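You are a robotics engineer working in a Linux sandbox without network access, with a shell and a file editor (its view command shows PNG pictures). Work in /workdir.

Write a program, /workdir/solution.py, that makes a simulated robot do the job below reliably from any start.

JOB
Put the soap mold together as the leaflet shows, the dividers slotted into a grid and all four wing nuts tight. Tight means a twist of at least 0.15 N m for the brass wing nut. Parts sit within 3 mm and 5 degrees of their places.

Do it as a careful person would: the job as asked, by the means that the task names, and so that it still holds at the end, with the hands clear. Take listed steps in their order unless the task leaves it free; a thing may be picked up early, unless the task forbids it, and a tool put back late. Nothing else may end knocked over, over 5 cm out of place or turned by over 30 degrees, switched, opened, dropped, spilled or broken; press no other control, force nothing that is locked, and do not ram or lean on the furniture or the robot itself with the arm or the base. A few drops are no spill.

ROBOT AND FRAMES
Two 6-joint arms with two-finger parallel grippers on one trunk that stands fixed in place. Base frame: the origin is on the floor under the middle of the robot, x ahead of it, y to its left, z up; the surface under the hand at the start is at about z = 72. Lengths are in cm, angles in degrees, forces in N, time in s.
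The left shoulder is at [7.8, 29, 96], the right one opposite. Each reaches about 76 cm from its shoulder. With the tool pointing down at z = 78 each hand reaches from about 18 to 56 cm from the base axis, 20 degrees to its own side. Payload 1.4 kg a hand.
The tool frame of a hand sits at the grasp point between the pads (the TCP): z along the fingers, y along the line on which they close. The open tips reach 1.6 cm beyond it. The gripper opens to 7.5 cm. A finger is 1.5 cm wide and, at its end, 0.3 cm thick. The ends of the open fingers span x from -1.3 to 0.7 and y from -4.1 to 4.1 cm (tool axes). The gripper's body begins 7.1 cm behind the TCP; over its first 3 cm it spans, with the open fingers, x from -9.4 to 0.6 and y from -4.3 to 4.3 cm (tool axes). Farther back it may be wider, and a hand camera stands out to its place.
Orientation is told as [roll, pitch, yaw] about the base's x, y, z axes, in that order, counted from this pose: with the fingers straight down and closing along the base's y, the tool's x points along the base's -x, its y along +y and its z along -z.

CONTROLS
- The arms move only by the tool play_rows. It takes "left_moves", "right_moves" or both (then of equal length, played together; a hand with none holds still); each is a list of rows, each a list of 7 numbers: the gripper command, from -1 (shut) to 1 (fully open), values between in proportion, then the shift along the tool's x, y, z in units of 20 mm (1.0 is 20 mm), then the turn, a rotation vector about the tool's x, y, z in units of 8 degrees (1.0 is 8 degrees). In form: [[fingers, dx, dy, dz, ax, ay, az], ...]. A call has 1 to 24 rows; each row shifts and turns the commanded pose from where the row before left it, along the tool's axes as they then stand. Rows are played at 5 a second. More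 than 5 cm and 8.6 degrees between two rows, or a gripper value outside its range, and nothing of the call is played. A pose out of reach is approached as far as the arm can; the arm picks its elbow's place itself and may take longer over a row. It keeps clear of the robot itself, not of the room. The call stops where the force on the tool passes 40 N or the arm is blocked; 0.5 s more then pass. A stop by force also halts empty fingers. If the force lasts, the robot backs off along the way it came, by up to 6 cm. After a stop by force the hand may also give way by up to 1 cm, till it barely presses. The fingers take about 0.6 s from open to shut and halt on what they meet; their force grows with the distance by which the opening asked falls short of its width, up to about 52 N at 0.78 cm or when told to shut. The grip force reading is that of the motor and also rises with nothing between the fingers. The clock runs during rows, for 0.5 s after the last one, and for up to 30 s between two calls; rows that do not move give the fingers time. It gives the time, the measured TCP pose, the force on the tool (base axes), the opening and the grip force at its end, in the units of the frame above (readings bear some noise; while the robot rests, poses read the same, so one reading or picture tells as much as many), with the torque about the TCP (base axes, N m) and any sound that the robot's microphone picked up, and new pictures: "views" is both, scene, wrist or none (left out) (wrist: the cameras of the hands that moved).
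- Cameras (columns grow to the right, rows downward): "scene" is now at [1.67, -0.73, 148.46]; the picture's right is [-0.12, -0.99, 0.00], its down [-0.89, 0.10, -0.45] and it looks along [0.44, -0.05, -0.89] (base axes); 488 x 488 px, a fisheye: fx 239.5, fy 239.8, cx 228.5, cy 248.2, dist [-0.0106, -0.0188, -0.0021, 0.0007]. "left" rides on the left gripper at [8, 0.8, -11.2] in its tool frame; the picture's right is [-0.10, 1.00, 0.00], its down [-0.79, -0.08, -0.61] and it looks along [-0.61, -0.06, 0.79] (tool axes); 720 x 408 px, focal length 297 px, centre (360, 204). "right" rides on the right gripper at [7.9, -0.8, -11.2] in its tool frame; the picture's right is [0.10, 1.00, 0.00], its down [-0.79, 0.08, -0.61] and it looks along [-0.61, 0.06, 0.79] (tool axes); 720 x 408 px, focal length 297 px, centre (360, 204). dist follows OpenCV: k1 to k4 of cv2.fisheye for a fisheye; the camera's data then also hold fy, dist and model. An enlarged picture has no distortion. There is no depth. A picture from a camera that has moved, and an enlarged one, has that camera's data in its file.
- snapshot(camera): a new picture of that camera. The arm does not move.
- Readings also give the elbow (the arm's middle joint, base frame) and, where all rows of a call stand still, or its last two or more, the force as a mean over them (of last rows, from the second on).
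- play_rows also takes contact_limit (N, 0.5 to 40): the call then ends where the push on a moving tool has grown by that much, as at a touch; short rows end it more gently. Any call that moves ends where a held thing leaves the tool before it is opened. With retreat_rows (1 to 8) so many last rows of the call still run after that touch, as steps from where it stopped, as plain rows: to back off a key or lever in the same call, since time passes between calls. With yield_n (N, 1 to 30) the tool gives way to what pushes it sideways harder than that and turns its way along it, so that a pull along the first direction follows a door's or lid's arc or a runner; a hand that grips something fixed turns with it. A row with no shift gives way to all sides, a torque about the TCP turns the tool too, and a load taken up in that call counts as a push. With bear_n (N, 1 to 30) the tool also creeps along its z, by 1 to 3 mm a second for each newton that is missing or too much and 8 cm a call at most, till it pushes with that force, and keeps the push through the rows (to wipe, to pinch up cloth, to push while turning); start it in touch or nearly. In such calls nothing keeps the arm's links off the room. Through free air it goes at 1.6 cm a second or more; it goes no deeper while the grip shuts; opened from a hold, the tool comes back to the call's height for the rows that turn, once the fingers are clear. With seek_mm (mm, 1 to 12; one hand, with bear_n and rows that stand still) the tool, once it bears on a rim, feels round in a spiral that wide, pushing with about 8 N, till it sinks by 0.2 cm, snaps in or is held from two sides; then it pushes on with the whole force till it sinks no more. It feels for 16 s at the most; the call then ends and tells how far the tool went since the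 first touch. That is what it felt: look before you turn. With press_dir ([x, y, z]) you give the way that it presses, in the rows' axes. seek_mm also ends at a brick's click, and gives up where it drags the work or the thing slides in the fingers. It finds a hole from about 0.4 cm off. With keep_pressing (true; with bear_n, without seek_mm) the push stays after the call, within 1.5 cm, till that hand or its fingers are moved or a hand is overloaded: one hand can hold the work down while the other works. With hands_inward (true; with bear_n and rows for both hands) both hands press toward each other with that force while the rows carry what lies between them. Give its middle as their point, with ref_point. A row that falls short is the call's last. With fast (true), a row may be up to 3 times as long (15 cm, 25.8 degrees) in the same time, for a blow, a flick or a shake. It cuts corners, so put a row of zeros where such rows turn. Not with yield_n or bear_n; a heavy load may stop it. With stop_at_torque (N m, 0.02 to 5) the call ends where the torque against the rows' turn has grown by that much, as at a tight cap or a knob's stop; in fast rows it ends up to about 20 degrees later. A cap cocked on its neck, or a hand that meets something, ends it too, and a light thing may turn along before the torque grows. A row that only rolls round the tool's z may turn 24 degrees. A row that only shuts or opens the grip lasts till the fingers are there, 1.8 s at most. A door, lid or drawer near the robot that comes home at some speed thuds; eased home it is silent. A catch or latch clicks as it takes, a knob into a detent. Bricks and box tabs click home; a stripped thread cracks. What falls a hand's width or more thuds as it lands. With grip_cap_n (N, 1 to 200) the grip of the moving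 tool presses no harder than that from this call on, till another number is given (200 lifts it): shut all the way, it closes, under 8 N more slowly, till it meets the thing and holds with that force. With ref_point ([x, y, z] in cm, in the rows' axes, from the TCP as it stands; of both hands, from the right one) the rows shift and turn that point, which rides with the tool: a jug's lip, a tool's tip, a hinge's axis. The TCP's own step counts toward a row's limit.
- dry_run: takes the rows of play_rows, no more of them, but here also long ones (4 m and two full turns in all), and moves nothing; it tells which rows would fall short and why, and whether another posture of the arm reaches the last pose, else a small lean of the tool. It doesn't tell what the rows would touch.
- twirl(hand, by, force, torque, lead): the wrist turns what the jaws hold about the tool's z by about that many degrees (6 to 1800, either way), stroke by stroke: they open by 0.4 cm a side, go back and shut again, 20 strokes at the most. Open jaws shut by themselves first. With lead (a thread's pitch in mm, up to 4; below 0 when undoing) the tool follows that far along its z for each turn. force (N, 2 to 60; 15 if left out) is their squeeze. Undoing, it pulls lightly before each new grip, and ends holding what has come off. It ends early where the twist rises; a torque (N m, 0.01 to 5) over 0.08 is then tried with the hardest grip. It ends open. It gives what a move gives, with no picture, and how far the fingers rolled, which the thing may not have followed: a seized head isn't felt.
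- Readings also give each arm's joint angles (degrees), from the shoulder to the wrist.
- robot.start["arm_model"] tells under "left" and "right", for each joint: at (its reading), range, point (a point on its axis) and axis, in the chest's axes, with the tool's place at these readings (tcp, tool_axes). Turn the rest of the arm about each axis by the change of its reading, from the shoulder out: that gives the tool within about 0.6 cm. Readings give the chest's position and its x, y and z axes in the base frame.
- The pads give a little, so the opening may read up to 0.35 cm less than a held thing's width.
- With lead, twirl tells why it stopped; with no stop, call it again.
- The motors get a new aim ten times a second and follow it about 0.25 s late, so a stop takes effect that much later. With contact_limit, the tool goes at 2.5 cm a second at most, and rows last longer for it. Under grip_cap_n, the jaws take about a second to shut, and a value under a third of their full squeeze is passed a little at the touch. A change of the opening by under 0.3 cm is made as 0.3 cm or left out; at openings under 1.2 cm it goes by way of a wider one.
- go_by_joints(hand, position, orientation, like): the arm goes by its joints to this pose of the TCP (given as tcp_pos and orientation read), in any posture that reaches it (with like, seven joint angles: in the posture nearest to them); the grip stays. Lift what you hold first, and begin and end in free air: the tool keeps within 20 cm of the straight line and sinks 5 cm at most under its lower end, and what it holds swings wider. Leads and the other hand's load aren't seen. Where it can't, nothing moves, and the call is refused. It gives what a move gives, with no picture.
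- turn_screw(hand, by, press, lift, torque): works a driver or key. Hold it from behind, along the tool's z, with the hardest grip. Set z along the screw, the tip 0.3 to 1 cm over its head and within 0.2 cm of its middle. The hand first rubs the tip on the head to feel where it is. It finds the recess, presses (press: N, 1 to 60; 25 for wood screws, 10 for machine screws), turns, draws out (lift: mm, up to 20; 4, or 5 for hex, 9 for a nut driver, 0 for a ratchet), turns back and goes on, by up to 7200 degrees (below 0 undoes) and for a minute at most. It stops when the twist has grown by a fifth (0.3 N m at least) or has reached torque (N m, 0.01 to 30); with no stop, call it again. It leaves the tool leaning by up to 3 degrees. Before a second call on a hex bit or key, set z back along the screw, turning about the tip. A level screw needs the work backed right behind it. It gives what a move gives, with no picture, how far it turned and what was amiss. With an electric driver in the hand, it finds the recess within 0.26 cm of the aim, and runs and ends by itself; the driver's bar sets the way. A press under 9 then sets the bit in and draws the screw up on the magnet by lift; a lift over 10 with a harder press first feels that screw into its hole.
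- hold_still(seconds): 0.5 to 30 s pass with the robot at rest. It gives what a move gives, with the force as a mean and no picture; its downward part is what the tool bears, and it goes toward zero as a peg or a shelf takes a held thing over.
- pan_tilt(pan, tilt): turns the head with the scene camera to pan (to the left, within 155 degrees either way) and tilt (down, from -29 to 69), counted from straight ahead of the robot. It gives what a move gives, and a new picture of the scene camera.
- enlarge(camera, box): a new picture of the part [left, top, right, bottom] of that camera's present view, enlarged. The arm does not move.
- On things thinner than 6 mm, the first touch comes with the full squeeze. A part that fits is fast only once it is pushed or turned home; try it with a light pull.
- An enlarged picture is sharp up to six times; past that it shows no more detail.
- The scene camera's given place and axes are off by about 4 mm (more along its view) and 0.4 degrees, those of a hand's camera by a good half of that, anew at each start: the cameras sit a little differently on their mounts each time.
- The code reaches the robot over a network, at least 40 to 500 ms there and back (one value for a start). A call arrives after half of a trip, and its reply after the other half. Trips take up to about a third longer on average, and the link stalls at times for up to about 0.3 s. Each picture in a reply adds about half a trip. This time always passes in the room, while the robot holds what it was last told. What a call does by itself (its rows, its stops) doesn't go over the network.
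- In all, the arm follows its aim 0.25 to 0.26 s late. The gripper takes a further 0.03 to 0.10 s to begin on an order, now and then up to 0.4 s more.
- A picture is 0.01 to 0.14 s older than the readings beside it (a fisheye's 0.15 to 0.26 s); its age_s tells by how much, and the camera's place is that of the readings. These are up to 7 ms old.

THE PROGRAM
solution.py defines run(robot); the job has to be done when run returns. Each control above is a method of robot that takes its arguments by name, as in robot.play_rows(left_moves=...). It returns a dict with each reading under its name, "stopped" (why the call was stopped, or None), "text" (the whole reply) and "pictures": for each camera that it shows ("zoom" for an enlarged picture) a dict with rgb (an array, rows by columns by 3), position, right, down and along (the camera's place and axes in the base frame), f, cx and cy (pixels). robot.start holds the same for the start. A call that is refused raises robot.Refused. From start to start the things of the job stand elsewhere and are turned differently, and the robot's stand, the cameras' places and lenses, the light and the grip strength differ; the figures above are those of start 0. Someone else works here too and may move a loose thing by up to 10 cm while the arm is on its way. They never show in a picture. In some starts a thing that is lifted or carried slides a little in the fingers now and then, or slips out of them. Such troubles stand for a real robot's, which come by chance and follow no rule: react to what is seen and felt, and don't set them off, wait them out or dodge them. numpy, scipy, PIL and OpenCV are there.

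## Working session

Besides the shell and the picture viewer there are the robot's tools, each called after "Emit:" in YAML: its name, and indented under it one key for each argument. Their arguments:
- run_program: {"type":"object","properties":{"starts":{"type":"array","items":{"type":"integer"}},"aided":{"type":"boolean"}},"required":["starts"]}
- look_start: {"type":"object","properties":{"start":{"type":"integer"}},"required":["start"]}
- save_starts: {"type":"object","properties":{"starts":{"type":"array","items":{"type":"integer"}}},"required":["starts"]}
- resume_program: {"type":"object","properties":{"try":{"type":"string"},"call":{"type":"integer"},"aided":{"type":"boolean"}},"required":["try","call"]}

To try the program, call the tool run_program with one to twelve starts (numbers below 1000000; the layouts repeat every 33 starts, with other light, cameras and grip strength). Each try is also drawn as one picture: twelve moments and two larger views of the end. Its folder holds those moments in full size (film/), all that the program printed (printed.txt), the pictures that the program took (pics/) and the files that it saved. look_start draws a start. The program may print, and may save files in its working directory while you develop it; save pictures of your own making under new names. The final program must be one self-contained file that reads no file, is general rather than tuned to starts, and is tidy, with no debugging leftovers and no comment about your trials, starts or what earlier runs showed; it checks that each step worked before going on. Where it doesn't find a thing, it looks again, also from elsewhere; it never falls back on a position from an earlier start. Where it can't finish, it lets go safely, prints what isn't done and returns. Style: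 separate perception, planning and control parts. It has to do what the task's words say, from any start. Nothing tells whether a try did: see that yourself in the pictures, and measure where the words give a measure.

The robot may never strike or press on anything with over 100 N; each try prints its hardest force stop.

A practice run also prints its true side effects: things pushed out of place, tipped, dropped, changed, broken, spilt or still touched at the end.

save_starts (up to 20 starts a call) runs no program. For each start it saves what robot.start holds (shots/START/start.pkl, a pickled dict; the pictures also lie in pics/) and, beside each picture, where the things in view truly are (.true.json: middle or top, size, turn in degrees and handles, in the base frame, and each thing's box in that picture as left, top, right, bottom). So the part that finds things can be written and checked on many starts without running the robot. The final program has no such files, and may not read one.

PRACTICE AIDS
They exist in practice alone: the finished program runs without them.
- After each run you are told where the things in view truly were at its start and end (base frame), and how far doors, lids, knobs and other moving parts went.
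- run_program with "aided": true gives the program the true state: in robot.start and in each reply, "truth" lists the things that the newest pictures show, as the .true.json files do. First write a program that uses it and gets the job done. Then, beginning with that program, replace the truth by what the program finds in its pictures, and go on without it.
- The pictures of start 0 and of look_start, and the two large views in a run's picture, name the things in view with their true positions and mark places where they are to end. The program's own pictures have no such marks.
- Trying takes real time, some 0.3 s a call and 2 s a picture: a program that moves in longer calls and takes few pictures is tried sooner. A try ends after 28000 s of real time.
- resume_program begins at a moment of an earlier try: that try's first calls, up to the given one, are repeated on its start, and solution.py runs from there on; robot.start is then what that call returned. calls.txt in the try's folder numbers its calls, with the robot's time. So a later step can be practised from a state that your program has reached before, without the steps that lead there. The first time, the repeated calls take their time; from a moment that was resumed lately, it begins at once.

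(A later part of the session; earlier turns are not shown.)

View /tmp/m.png

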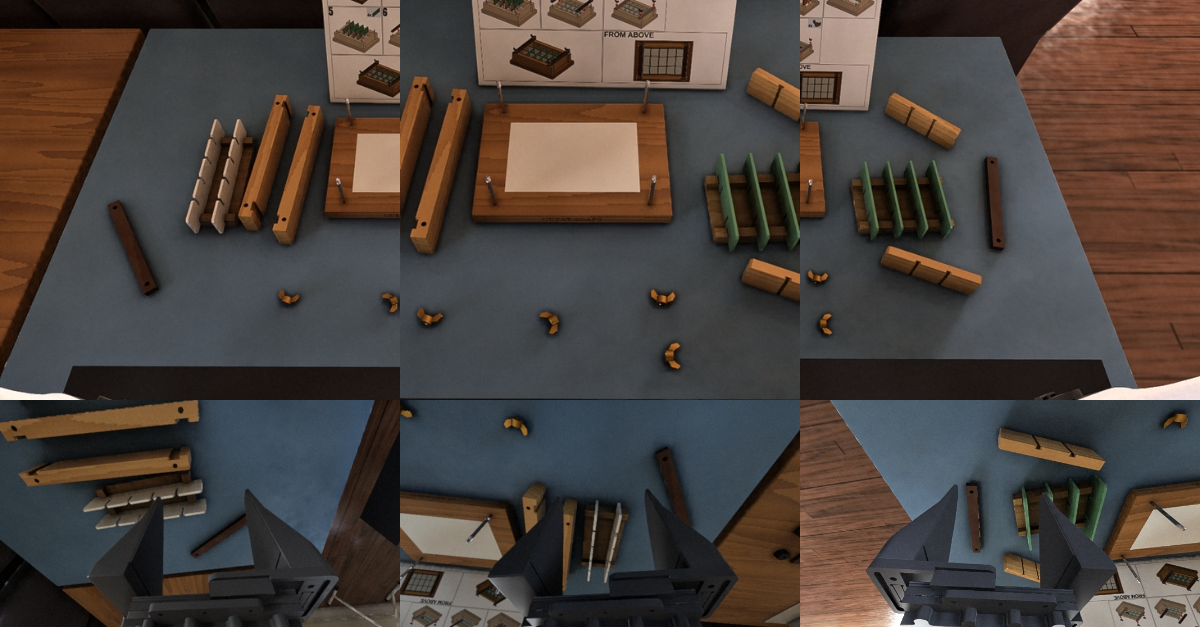

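```bash
cd /workdir; sed -n '135,142p' dev/src/c_vision.py; sed -n '1,165p' dev/src/c_vision2.py; sed -n '/^def survey/,$p' dev/src/c_vision2.py; ls shots | wc -l
```

```text
        materials.append(np.where(normal[:, 2] > 0.9, material, UNKNOWN))
        looks.append(view.sample(view.looks, pixels[:, None])[:, 0])
    materials, looks = np.concatenate(materials), np.concatenate(looks)
    casts = [np.median(looks[materials == m], 0) - LOOKS[m, :3] for m in (TABLE, PINE, OAK, RACK, DARK, GREEN)
             if (materials == m).sum() > 10]
    return np.median(casts, 0) * (0, 1, 1)


# ======================================================================================
# Perception: finding things on the table
# ======================================================================================

def ramp(values, start, end):
    return np.clip((values - start) / (end - start), 0, 1)


def likeness(looks, material):
    """From 0 to 1, how much pixels look like a material."""
    light, red, blue = np.moveaxis(looks, -1, 0)
    warm, leafy = red - blue, -(red + blue) / 2
    if material == TABLE:
        return ramp(warm, -0.05, -0.2) * ramp(leafy, 0.2, 0.12)
    if material == GREEN:
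        return ramp(leafy, 0.1, 0.2) * ramp(red, -0.02, -0.15)
    if material == DARK:
        return ramp(red, 0.0, 0.15) * ramp(light, 4.3, 4.0) * ramp(blue, -0.45, -0.3)
    if material in (WHITE, SHEET, LINER, STEEL):
        return ramp(np.abs(warm - 0.1), 0.45, 0.3) * ramp(light, 4.1, 4.6) * ramp(leafy, 0.2, 0.1)
    if material == PINE:
        return ramp(warm, 0.3, 0.5) * ramp(light, 3.6, 4.2)
    return ramp(warm, 0.2, 0.5)


def rest_pose(kind, rotation):
    """The pose of a thing turned so, on the table over the origin."""
    corners = np.vstack([solid.corners for solid in SHAPES[kind].solids]) @ rotation.T
    return frame((0, 0, TABLE_Z - corners[:, 2].min()), rotation)


def footprint(body):
    """The convex outline of a body seen from straight above."""
    return cv2.convexHull(apply(body.pose, body.shape.corners)[:, :2].astype(np.float32))[:, 0]


def overlap(a, b):
    """The area that two bodies' footprints share."""
    return cv2.intersectConvexConvex(footprint(a), footprint(b))[0]


class TableMap:
    """Views from one place, laid onto the table's plane."""

    CELL = 0.2
    ORIGIN, SIZE = np.array([8.0, -80.0]), np.array([480, 780])

    def __init__(self, views):
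        self.views, self.eye = views, views[0].eye
        spots = self.ORIGIN + self.CELL * np.moveaxis(np.indices(self.SIZE), 0, -1)
        spots = np.dstack([spots, np.full(self.SIZE, TABLE_Z)])
        self.looks, best = np.zeros((*self.SIZE, 3), np.float32), np.zeros(self.SIZE)
        for view in views:
            pixels, depth = view.project(spots)
            inset = np.minimum(pixels, view.size - 1 - pixels).min(2) * (depth > 1)
            better = inset > best
            self.looks[better], best[better] = view.sample(view.looks, pixels)[better], inset[better]
        self.unknown = best <= 0
        blue = cv2.morphologyEx((likeness(self.looks, TABLE) > 0.7).astype(np.uint8), cv2.MORPH_OPEN,
                                np.ones((9, 9), np.uint8))
        _, labels, stats, _ = cv2.connectedComponentsWithStats(blue)
        large = np.isin(labels, 1 + np.nonzero(stats[1:, 4] > 0.1 * stats[1:, 4].max(initial=0))[0])
        self.table = np.zeros(self.SIZE, np.uint8)
        if large.any():
            cv2.fillConvexPoly(self.table, cv2.convexHull(np.argwhere(large)[:, ::-1]), 1)

    def cells(self, points):
        """Where points appear in the map, as rows and columns."""
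        drop = np.maximum(self.eye[2] - points[..., 2:], 1.0)
        spots = self.eye[:2] + (points[..., :2] - self.eye[:2]) * (self.eye[2] - TABLE_Z) / drop
        return (spots - self.ORIGIN) / self.CELL

    def has(self, points, margin=-0.5):
        """Which points lie over the part of the table that is seen, grown by a margin."""
        cells = np.clip(np.rint((points[..., :2] - self.ORIGIN) / self.CELL), 0, self.SIZE - 1).astype(int)
        resize = cv2.dilate if margin > 0 else cv2.erode
        return resize(self.table, np.ones((2 * int(abs(margin) / self.CELL) + 1,) * 2, np.uint8))[cells[..., 0], cells[..., 1]] > 0

    def covered(self, bodies):
        mask = np.zeros(self.SIZE, np.uint8)
        for body in bodies:
            for solid in body.shape.solids:
                cells = np.rint(self.cells(apply(body.pose, solid.corners))).astype(np.int32)
                cv2.fillConvexPoly(mask, cv2.convexHull(cells[:, ::-1].copy()), 1)
        return cv2.dilate(mask, np.ones((3, 3), np.uint8)) > 0

    def _probes(self, pieces, centre):
        """Cells just inside and just outside the outlines of convex pieces, counted from a centre."""
        inside, outside = [], []
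        for corners in pieces:
            outline = cv2.convexHull((self.cells(corners) - self.cells(centre)).astype(np.float32))[:, 0]
            for a, b in zip(outline, np.roll(outline, 1, 0)):
                count = int(min(length(b - a) / 6 + 0.7, 14 / len(pieces) + 2))
                spots = a + (b - a) * ((np.arange(count) + 0.5) / max(count, 1))[:, None]
                normal = unit(b - a)[::-1] * (1, -1)
                normal *= np.sign(normal @ (a - outline.mean(0)))
                inside.append(spots - 1.5 * normal)
                outside.append(spots + 2.5 * normal)
        return (np.rint(np.vstack(spots)).astype(int) for spots in (inside, outside))

    def candidates(self, pieces, material, known, yaws, count, spacing=0.4):
        """The likeliest shifts and turns, as poses, of convex pieces of one material."""
        field = likeness(self.looks, material)
        hidden = self.covered(known) | self.unknown
        middle = np.vstack(pieces).mean(0)
        spots = self.ORIGIN + spacing * np.argwhere(np.ones((self.SIZE * self.CELL / spacing).astype(int)))
        spots = spots[self.table[tuple(((spots - self.ORIGIN) / self.CELL + 0.5).astype(int).T)] > 0]
        cells = np.rint(self.cells(np.column_stack([spots, np.full(len(spots), middle[2])]))).astype(int)
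        cells = np.clip(cells, 0, self.SIZE - 1)
        near = cv2.dilate(field * ~hidden, np.ones((4 * len(pieces) ** 2 - 3,) * 2, np.uint8))
        keep = near[tuple(cells.T)] > 0.6
        spots, cells = spots[keep], cells[keep]
        field[hidden] = 0.3
        found = []
        blocks = np.floor(spots / (0.15 * (self.eye[2] - TABLE_Z)))
        for block in np.unique(blocks, axis=0):
            some = (blocks == block).all(1)
            centre = np.r_[spots[some].mean(0), middle[2]]
            for yaw in yaws:
                pose = flat(*centre, yaw) @ frame(-middle)
                inside, outside = (
                    field[tuple(np.moveaxis(np.clip(cells[some, None] + probes, 0, self.SIZE - 1), 2, 0))].mean(1)
                    for probes in self._probes([apply(pose, piece) for piece in pieces], centre))
                worth = inside - 0.8 * outside
                found += [(worth[i], *spots[some][i], yaw) for i in np.argsort(-worth)[:2]]
        picked = []
        for worth, x, y, yaw in sorted(found, reverse=True):
            if worth > 0.2 and len(picked) < count and all(np.hypot(x - a, y - b) > 2.5 for a, b, _ in picked):
                picked.append((x, y, yaw))
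        return [flat(x, y, middle[2], yaw) @ frame(-middle) for x, y, yaw in picked]

    def blobs(self, material, known, least, most):
        """The middles of unexplained patches of a material, with areas between least and most."""
        mask = (likeness(self.looks, material) > 0.5) & ~self.covered(known) & ~self.unknown
        mask = cv2.morphologyEx(mask.astype(np.uint8), cv2.MORPH_CLOSE, np.ones((3, 3), np.uint8))
        mask = cv2.morphologyEx(mask, cv2.MORPH_OPEN, np.ones((2, 2), np.uint8))
        _, _, stats, middles = cv2.connectedComponentsWithStats(mask)
        return [self.ORIGIN + self.CELL * middle[::-1] for stat, middle in zip(stats[1:], middles[1:])
                if least < stat[4] * self.CELL ** 2 < most and self.table[tuple(middle[::-1].astype(int))]]


def best_fit(views, groups, scenery, shift, degrees, gap=4.0):
    """Fits alternative groups of bodies on the table; gives them with their qualities, best first."""
    rated = [(fit(views, group, [sliding(group, shift, degrees)], scenery, gap=gap).quality(), group)
             for group in groups]
    return sorted(rated, key=lambda pair: -pair[0])


def standing_candidates(table, kind, known):
    """Walls or bars that may stand on the table, each with the quality of its fit."""
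    home = rest_pose(kind, np.eye(3))
    poses = table.candidates([apply(home, SHAPES[kind].corners)], DARK if kind == "bar" else PINE, known,
                             np.arange(0, 180, 4) * DEG, 6)
    rated = best_fit(table.views, [[Body(kind, pose @ home)] for pose in poses], known, 0.4, 2.5)
    return [(quality, body) for quality, (body,) in rated if table.has(footprint(body), 0.9).all()]


def find_base(table, known):
    sheet = SHAPES["base"].solids[1].corners + Z * TABLE_Z
    poses = table.candidates([sheet], SHEET, known, np.arange(-90, 90, 4) * DEG, 3, spacing=0.6)
    rated = best_fit(table.views, [[Body("base", pose @ frame(Z * TABLE_Z))] for pose in poses], known, 0.5, 2.5)
    return rated[0][1] if rated and rated[0][0] > LEAST_QUALITY else []


def find_leaflet(table, known):
def survey(views, known=()):
    """The things of the kit, other than those known, that views from one place show on the table."""
    table, things = TableMap(views), list(known)
    for kind, count in lacking(known).items():
        if kind == "base":
            things += find_base(table, things)
        elif kind == "leaflet":
            things += find_leaflet(table, things)
        elif kind.endswith("rack"):
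            things += find_rack(table, kind, things)
        elif kind in KIT:
            things += find_parts(table, kind, things, count)
    return things[len(known):]


def qualities(views, things):
    """For each thing that the views should show well enough to tell, how well they bear it out."""
    targets = [body for body in things if body.kind not in ROUGH_KINDS]
    match = fit(views, targets, [Freedom([view], view.eye, spread_of(0.02, 0.02)) for view in views], things,
                searches=0, gap=4.0)
    return {body: match.quality(body) for body in targets if match.expected(body) > (8 if body.kind == "nut" else 25)}


20
```

```bash
cd /workdir/dev; wc -l src/*; grep -n "tint" src/*
```

```text
   110 src/a_geometry.py
   214 src/b_models.py
   347 src/c_vision.py
   365 src/c_vision2.py
   136 src/c_vision3.py
   147 src/d_arm.py
   907 src/e_plan.py
   279 src/f_control.py
    67 src/g_calib.py
   688 src/h_skills.py
   333 src/i_job.py
  3593 total
src/c_vision.py:43:    def __init__(self, picture, pose=None, blockers=(), veils=(), tint=(0, 0, 0)):
src/c_vision.py:53:        self.looks -= np.float32(tint)
src/c_vision.py:129:def tint_of(views, things):
src/f_control.py:25:        self.picture, self.tint = reply["pictures"][hand], np.zeros(3)
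src/f_control.py:144:        self.head_error, self.tint, self.stop, self.pan = np.eye(4), np.zeros(3), None, 0
src/f_control.py:248:        return View(picture, arm.tool @ arm.mount, gripper_bodies(arm.tool, arm.width), tint=arm.tint)
src/f_control.py:267:                    [body for arm in self.arms for body in arm.links()], self.tint)
src/g_calib.py:61:    rig.tint = rig.tint + tint_of(head_views, things)
src/g_calib.py:63:        arm.tint = tint_of([view for _, view in sights[arm]], things)
```

```bash
cd /workdir/dev; cat src/c_vision.py
```

```text
# ======================================================================================
# Perception: fitting the models' edges to pictures
# ======================================================================================

# A material's look on an upward face: log brightness, log(red / green), log(blue / green).
# The last number is the share of its colour that it keeps in deep shade.
LOOKS = np.array([
    [3.95, -0.28, 0.20, 0.0],   # TABLE
    [4.85, 0.30, -0.48, 0.6],   # PINE
    [4.35, 0.40, -0.50, 0.5],   # OAK
    [3.95, 0.28, -0.38, 0.2],   # RACK
    [3.70, 0.25, -0.12, 0.2],   # DARK
    [4.55, -0.32, -0.24, 0.4],  # GREEN
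    [5.25, 0.04, -0.04, 0.0],   # WHITE
    [5.05, 0.05, -0.05, 0.0],   # SHEET
    [4.50, 0.07, -0.08, 0.0],   # LINER
    [4.20, 0.38, -0.58, 0.3],   # BRASS
    [4.20, 0.10, -0.08, 0.0],   # STEEL
    [3.30, 0.30, -0.30, 0.0],   # HOLE
    [3.60, 0.00, 0.05, 0.0],    # FINGER
    [4.00, 0.00, 0.05, 0.0],    # ROBOT
    [4.30, 0.00, 0.00, 0.0],    # UNKNOWN
])
SIDE_SHADE = 0.35            # how much darker an upright face is
BRIGHTNESS_WEIGHT = 0.5


def colour_miss(looks, expected):
    """How far measured colours are from all that a material can show in light and shade."""
    colour, seen = expected[..., 1:3], looks[..., 1:]
    share = (seen * colour).sum(-1) / ((colour ** 2).sum(-1) + 1e-6)
    return np.linalg.norm(seen - colour * np.clip(share, expected[..., 3], 1.6)[..., None], axis=-1)


def told_pose(picture):
    axes = np.column_stack([picture["right"], picture["down"], picture["along"]])
    return frame(picture["position"], Rotation.from_matrix(axes).as_matrix())


class View:
    """One picture with its camera. The pose's columns are the picture's right, down and along."""

    def __init__(self, picture, pose=None, blockers=(), veils=(), tint=(0, 0, 0)):
        self.picture, self.rgb = picture, picture["rgb"].astype(np.float32)
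        self.told = told_pose(picture)
        self.pose = self.told.copy() if pose is None else pose
        self.f, self.centre = picture["f"], np.array([picture["cx"], picture["cy"]]) - 0.5
        self.size = np.array(self.rgb.shape[1::-1])
        self._blockers = [(b.shape, inverse(self.pose) @ b.pose) for b in blockers]
        self._veils = [(b.shape, inverse(self.pose) @ b.pose) for b in veils]
        logs = np.log(cv2.GaussianBlur(self.rgb, (0, 0), 0.7) + 12)
        self.looks = np.dstack([logs.mean(2), logs[..., 0] - logs[..., 1], logs[..., 2] - logs[..., 1]])
        self.looks -= np.float32(tint)

    @property
    def eye(self):
        return self.pose[:3, 3]

    @property
    def blockers(self):
        """The robot's own parts, which keep their place in the picture."""
        return [Body("robot", self.pose @ pose, shape) for shape, pose in self._blockers]

    @property
    def veils(self):
        """Parts of the robot that are only roughly known: what lies behind them may or may not show."""
        return [Body("robot", self.pose @ pose, shape) for shape, pose in self._veils]

    def project(self, points):
        """Pixels and depths of points."""
        local = (points - self.eye) @ self.pose[:3, :3]
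        depth = local[..., 2]
        return self.centre + self.f * local[..., :2] / np.maximum(depth, 1e-3)[..., None], depth

    def rays(self, pixels):
        """Directions through pixels, scaled to a depth of one."""
        plane = (np.asarray(pixels, float) - self.centre) / self.f
        return np.concatenate([plane, np.ones_like(plane[..., :1])], -1) @ self.pose[:3, :3].T

    def on_level(self, pixels, z):
        rays = self.rays(pixels)
        return self.eye + rays * ((z - self.eye[2]) / rays[..., 2])[..., None]

    def inside(self, pixels, margin=0):
        return ((pixels >= margin) & (pixels <= self.size - 1 - margin)).all(-1)

    def sample(self, image, pixels):
        grid = pixels.reshape(len(pixels), -1, 2).astype(np.float32)
        values = cv2.remap(image, grid, None, cv2.INTER_LINEAR, borderMode=cv2.BORDER_REPLICATE)
        return values.reshape(pixels.shape[:-1] + image.shape[2:])

    def covers(self, corners, pixels):
        """Which pixels lie within the picture of these corners' bounds."""
        spots, depth = self.project(corners)
        if depth.min() < 0.5:
            return np.full(len(pixels), depth.max() > 0.5)
        return ((pixels >= spots.min(0)) & (pixels <= spots.max(0))).all(1)

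    def cast(self, pixels, bodies):
        """What each pixel should show: depth, number of the body (-1 for none), material, normal."""
        rays = self.rays(pixels)
        downward = rays[:, 2] < -0.05
        depth = np.where(downward, (TABLE_Z - self.eye[2]) / np.minimum(rays[:, 2], -0.05), 1e4)
        spot = self.eye + rays * depth[:, None]
        on_table = downward & (spot[:, 0] > 12) & (spot[:, 0] < 90) & (np.abs(spot[:, 1]) < 70)
        material = np.where(on_table, TABLE, UNKNOWN)
        owner, normal = np.full(len(pixels), -1), np.tile(Z, (len(pixels), 1))
        for number, body in enumerate(bodies):
            near = np.nonzero(self.covers(apply(body.pose, body.shape.corners), pixels))[0]
            if not len(near):
                continue
            eye, local = apply(inverse(body.pose), self.eye), rays[near] @ body.pose[:3, :3]
            for solid in body.shape.solids:
                some = np.nonzero(self.covers(apply(body.pose, solid.corners), pixels[near]))[0]
                if not len(some):
                    continue
                rate = local[some] @ solid.planes[:, :3].T
                rate[np.abs(rate) < 1e-9] = 1e-9
                cross = -(solid.planes[:, :3] @ eye + solid.planes[:, 3]) / rate
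                entries = np.where(rate < 0, cross, -np.inf)
                entry, leave = entries.max(1), np.where(rate > 0, cross, np.inf).min(1)
                hit = (entry < leave) & (entry > 0) & (entry < depth[near[some]] - 1e-6)
                index = near[some[hit]]
                depth[index], owner[index], material[index] = entry[hit], number, solid.material
                normal[index] = solid.planes[entries[hit].argmax(1), :3] @ body.pose[:3, :3].T
        return depth, owner, material, normal


def tint_of(views, things):
    """A camera's colour cast, from what its views show of the upward faces of known things."""
    materials, looks = [], []
    for view in views:
        pixels = 3.0 + 6 * np.argwhere(np.ones(view.size // 6))
        _, _, material, normal = view.cast(pixels, things + view.blockers + view.veils)
        materials.append(np.where(normal[:, 2] > 0.9, material, UNKNOWN))
        looks.append(view.sample(view.looks, pixels[:, None])[:, 0])
    materials, looks = np.concatenate(materials), np.concatenate(looks)
    casts = [np.median(looks[materials == m], 0) - LOOKS[m, :3] for m in (TABLE, PINE, OAK, RACK, DARK, GREEN)
             if (materials == m).sum() > 10]
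    return np.median(casts, 0) * (0, 1, 1)


def set_poses(movers, poses):
    for mover, pose in zip(movers, poses):
        mover.pose = pose


class Freedom:
    """A way in which bodies or views may be off together: spread holds one-sigma twists as columns."""

    def __init__(self, movers, pivot, spread):
        self.movers, self.pivot, self.spread = list(movers), np.array(pivot, float), spread
        self.state = np.zeros(spread.shape[1])

    def step(self, change):
        twist = self.spread @ change
        for mover in self.movers:
            mover.pose = twisted(mover.pose, twist, self.pivot)
        self.pivot = self.pivot + twist[:3]
        self.state = self.state + change


def spread_of(shift, degrees, axes=np.eye(3)):
    """One-sigma twists: shifts along the axes and turns about them; zeros are left out."""
    spread = np.zeros((6, 6))
    spread[:3, :3] = axes * np.broadcast_to(shift, 3)
    spread[3:, 3:] = axes * np.broadcast_to(degrees, 3) * DEG
    return spread[:, np.abs(spread).sum(0) > 0]


def sliding(bodies, shift, degrees):
    """The freedom of things that stand on the table."""
    return Freedom(bodies, np.mean([b.position for b in bodies], 0),
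                   spread_of((shift, shift, 0), (0, 0, degrees)))


class Edges:
    """The model edges that one view should show, and how well each offset across them fits."""

    def __init__(self, view, targets, scenery, gap):
        self.view = view
        bodies = list(targets) + [b for b in scenery if b not in targets] + view.blockers
        found = [self._facing(body, gap) for body in targets]
        self.owner = np.concatenate([np.full(len(f[0]), i) for i, f in enumerate(found)])
        self.points, self.pixels, self.across, self.depth = (np.concatenate(c) for c in zip(*found))
        count = len(self.owner)
        probes = np.concatenate([self.pixels + side * self.across for side in (-1.2, 1.2, -0.05, 0.05)])
        depth, owner, material, normal = (a.reshape(4, count, *a.shape[1:]) for a in view.cast(probes, bodies))
        hidden = depth[2:].min(0) < self.depth - 0.12
        same = (material[0] == material[1]) & ((normal[0] * normal[1]).sum(1) > 0.9) \
            & (np.abs(depth[0] - depth[1]) < 0.3 + 6 * self.depth / view.f)
        keep = ~hidden & ~same & (owner[:2] == self.owner).any(0) & (material[:2] != ROBOT).all(0)
        self.materials = material[:2]
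        self.expected = LOOKS[material[:2]]
        self.expected[..., 0] -= SIDE_SHADE * (1 - np.clip(normal[:2, :, 2], 0, 1))
        self.materials, self.expected = self.materials[:, keep], self.expected[:, keep]
        for name in ("owner", "points", "pixels", "across", "depth"):
            setattr(self, name, getattr(self, name)[keep])
        self.veiled = view.cast(self.pixels, view.veils)[1] >= 0

    def _facing(self, body, gap):
        """Points on a body's outline and on its creases that face the camera, about gap pixels apart."""
        shape, view = body.shape, self.view
        sight = apply(inverse(body.pose), view.eye) - shape.points
        front1, front2 = (sight * shape.normals1).sum(1) > 0, (sight * shape.normals2).sum(1) > 0
        keep = np.nonzero((front1 != front2) | (front1 & shape.crease))[0]
        points = apply(body.pose, shape.points[keep])
        pixels, depth = view.project(points)
        along = (view.project(points + 0.01 * shape.tangents[keep] @ body.pose[:3, :3].T)[0] - pixels) / 0.01
        apart = np.linalg.norm(along, axis=1) * shape.spacing[keep]
        good = (depth > 2) & view.inside(pixels, 4) & (shape.rank[keep] < apart / gap) & (apart > 0.3)
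        return points[good], pixels[good], unit(along[good])[:, ::-1] * (1, -1), depth[good]

    def rates(self, targets, freedom):
        """Pixels by which each point moves across its edge for one sigma of a freedom."""
        view = self.view
        sign = np.array([body in freedom.movers for body in targets], float)[self.owner] \
            - (view in freedom.movers)
        back = -(self.across * (self.pixels - view.centre)).sum(1) / view.f
        pull = np.column_stack([self.across, back]) @ view.pose[:3, :3].T * (view.f / self.depth)[:, None]
        return np.hstack([pull, np.cross(self.points - freedom.pivot, pull)]) @ freedom.spread * sign[:, None]

    def _profile(self, image, offsets):
        line = self.pixels[:, None] + self.across[:, None] * offsets[..., None]
        along = self.across[:, None, ::-1] * (1.2, -1.2)
        return sum(self.view.sample(image, line + k * along) for k in (-1, 0, 1)) / 3

    def scores(self, reach):
        """For whole-pixel offsets within reach: how much the picture there looks like this edge."""
        looks = self._profile(self.view.looks, np.arange(-reach - 2.0, reach + 3)[None])
        sides = np.stack([looks[:, :-4], looks[:, 4:]])
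        weights = np.array([BRIGHTNESS_WEIGHT, 1, 1])
        step = (looks[:, 3:-1] + looks[:, 4:] - looks[:, :-4] - looks[:, 1:-3]) * weights / 2
        wanted = ((self.expected[1] - self.expected[0])[:, :3] * weights)[:, None]
        size = np.linalg.norm(wanted, axis=2)
        known = self.materials != UNKNOWN
        signed = (known.all(0) & (self.materials[0] != self.materials[1]))[:, None] & (size > 0.15)
        hue = wanted * (0, 1, 1)
        along = np.maximum((step * wanted).sum(2) / np.maximum(size, 0.1),
                           (step * hue).sum(2) / np.maximum(np.linalg.norm(hue, axis=2), 0.3))
        self.contrast = np.maximum(np.where(signed, along, 0.7 * np.linalg.norm(step, axis=2)), 0)
        strength = self.contrast ** 2 / (self.contrast ** 2 + (0.2 * np.clip(size, 0.25, 0.8)) ** 2)
        slack = 0.15 + 0.1 * size + 0.15 * np.isin(self.materials, (STEEL, WHITE, HOLE))[..., None]
        miss = (colour_miss(sides, self.expected[:, :, None]) / slack) ** 2
        return strength * np.exp(-0.5 * (miss * known[..., None]).sum(0))

    def sharpen(self, offsets):
        """Moves whole-pixel offsets onto the steepest change of colour."""
        steps = np.arange(-3, 3.01, 0.5)
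        colours = self._profile(self.view.rgb, offsets[:, None] + steps)
        way = unit(colours[:, 9:11].mean(1) - colours[:, 2:4].mean(1))
        slope = np.maximum(np.einsum("nsc,nc->ns", colours[:, 2:] - colours[:, :-2], way), 0)
        slope = np.maximum(slope - 0.3 * slope[:, 3:8].max(1, keepdims=True), 0) + 1e-6
        centre = np.zeros(len(offsets))
        for _ in range(3):
            weight = slope * np.exp(-0.5 * ((steps[1:-1] - centre[:, None]) / 1.3) ** 2)
            centre = (weight * steps[1:-1]).sum(1) / weight.sum(1)
        return offsets + centre


class Match:
    """The outcome of a fit: how well each body's edges are borne out, and what doubt is left."""

    def __init__(self, targets, seen, agreement, freedoms, covariance):
        self.targets, self.agreement = targets, agreement
        self.owner = np.concatenate([np.zeros(0, int)] + [edges.owner for edges in seen])
        self.veiled = np.concatenate([np.zeros(0, bool)] + [edges.veiled for edges in seen])
        self.freedoms, self.covariance = freedoms, covariance

    def _of(self, bodies):
        return np.isin(self.owner, [i for i, body in enumerate(self.targets) if body in bodies or not bodies])

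    def expected(self, *bodies):
        """How many edge points should show."""
        return float(np.where(self.veiled, self.agreement, 1)[self._of(bodies)].sum())

    def support(self, *bodies):
        return float(self.agreement[self._of(bodies)].sum())

    def quality(self, *bodies):
        return self.support(*bodies) / (self.expected(*bodies) + 3)

    def doubt(self, mover, point, against=None):
        """The standard deviation of a mover's point along x, y and z, against another mover's."""
        rates = np.hstack([
            (f.spread[:3] + np.cross(f.spread[3:].T, point - f.pivot).T)
            * ((mover in f.movers) - (against in f.movers)) for f in self.freedoms])
        return np.sqrt(np.diag(rates @ self.covariance @ rates.T))


def search_freedoms(scores, rates, state, reach, random):
    """The step that puts most edge points on likely edges, by a narrowing random search."""
    if len(scores) > 500:
        some = random.choice(len(scores), 500, replace=False)
        scores, rates = scores[some], rates[some]
    rows = np.arange(len(scores)) * scores.shape[1]
    mean, root = -state, np.eye(len(state))
    for _ in range(9):
        blur = max(0.3 * np.median(np.linalg.norm(rates @ root, axis=1)), 0.8)
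        field = ndimage.gaussian_filter1d(ndimage.maximum_filter1d(scores, 2 * int(blur / 2) + 1, axis=1),
                                          blur * 0.7, axis=1, mode="constant")
        field[:, [0, -1]] = field.mean(1, keepdims=True)
        steps = mean + random.standard_normal((700, len(state))) @ root.T
        offsets = np.clip(np.rint(steps @ rates.T + reach), 0, 2 * reach).astype(np.intp)
        worth = field.ravel()[offsets + rows].mean(1) - 0.002 * ((steps + state) ** 2).sum(1)
        best = steps[np.argsort(-worth)[:35]]
        mean = best[:12].mean(0)
        root = np.linalg.cholesky(0.75 * (best - mean).T @ (best - mean) / 35 + 0.25 * root @ root.T
                                  + 1e-9 * np.eye(len(state)))
    return mean


def fit(views, targets, freedoms, scenery=(), searches=1, gap=6.0):
    """Moves bodies and views within their freedoms till the targets' edges lie on the pictures' edges."""
    random = np.random.default_rng(1)
    splits = np.cumsum([len(f.state) for f in freedoms])[:-1]
    match = Match(targets, [], np.zeros(0), freedoms, np.eye(sum(len(f.state) for f in freedoms)))
    for stage in range(searches + 2):
        seen = [e for e in (Edges(view, targets, scenery, gap) for view in views if targets) if len(e.owner)]
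        if not seen:
            break
        state = np.concatenate([f.state for f in freedoms])
        rates = np.vstack([np.hstack([e.rates(targets, f) for f in freedoms]) for e in seen])
        reach = 5
        if stage < searches:
            reach = int(np.clip(2.5 * np.percentile(np.linalg.norm(rates, axis=1), 80) + 3, 6, 70))
        scores = np.vstack([e.scores(reach) for e in seen])
        step = search_freedoms(scores, rates, state, reach, random) if stage < searches else 0 * state
        contrast = np.vstack([e.contrast for e in seen])
        peaks = scores * (contrast >= ndimage.maximum_filter1d(contrast, 3, axis=1))
        bounds = np.cumsum([len(e.owner) for e in seen])[:-1]
        for width in (2.5, 1.5, 1.0) if stage <= searches else (1.2, 0.8):
            apart = np.arange(-reach, reach + 1) - (rates @ step)[:, None]
            pick = (peaks / (1 + (apart / width) ** 2)).argmax(1)
            worth = peaks[np.arange(len(pick)), pick]
            offsets = np.concatenate([e.sharpen(o) for e, o in zip(seen, np.split(pick - reach, bounds))])
            for _ in range(4):
                agreement = worth / (1 + ((offsets - rates @ step) / width) ** 2) ** 2
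                information = rates.T @ (rates * agreement[:, None]) + np.eye(len(state))
                step = np.linalg.solve(information, rates.T @ (agreement * offsets) - state)
        for freedom, change in zip(freedoms, np.split(step, splits)):
            freedom.step(change)
        agreement = worth / (1 + ((offsets - rates @ step) / 1.3) ** 4)
        match = Match(targets, seen, agreement, freedoms, np.linalg.inv(information))
    return match
```

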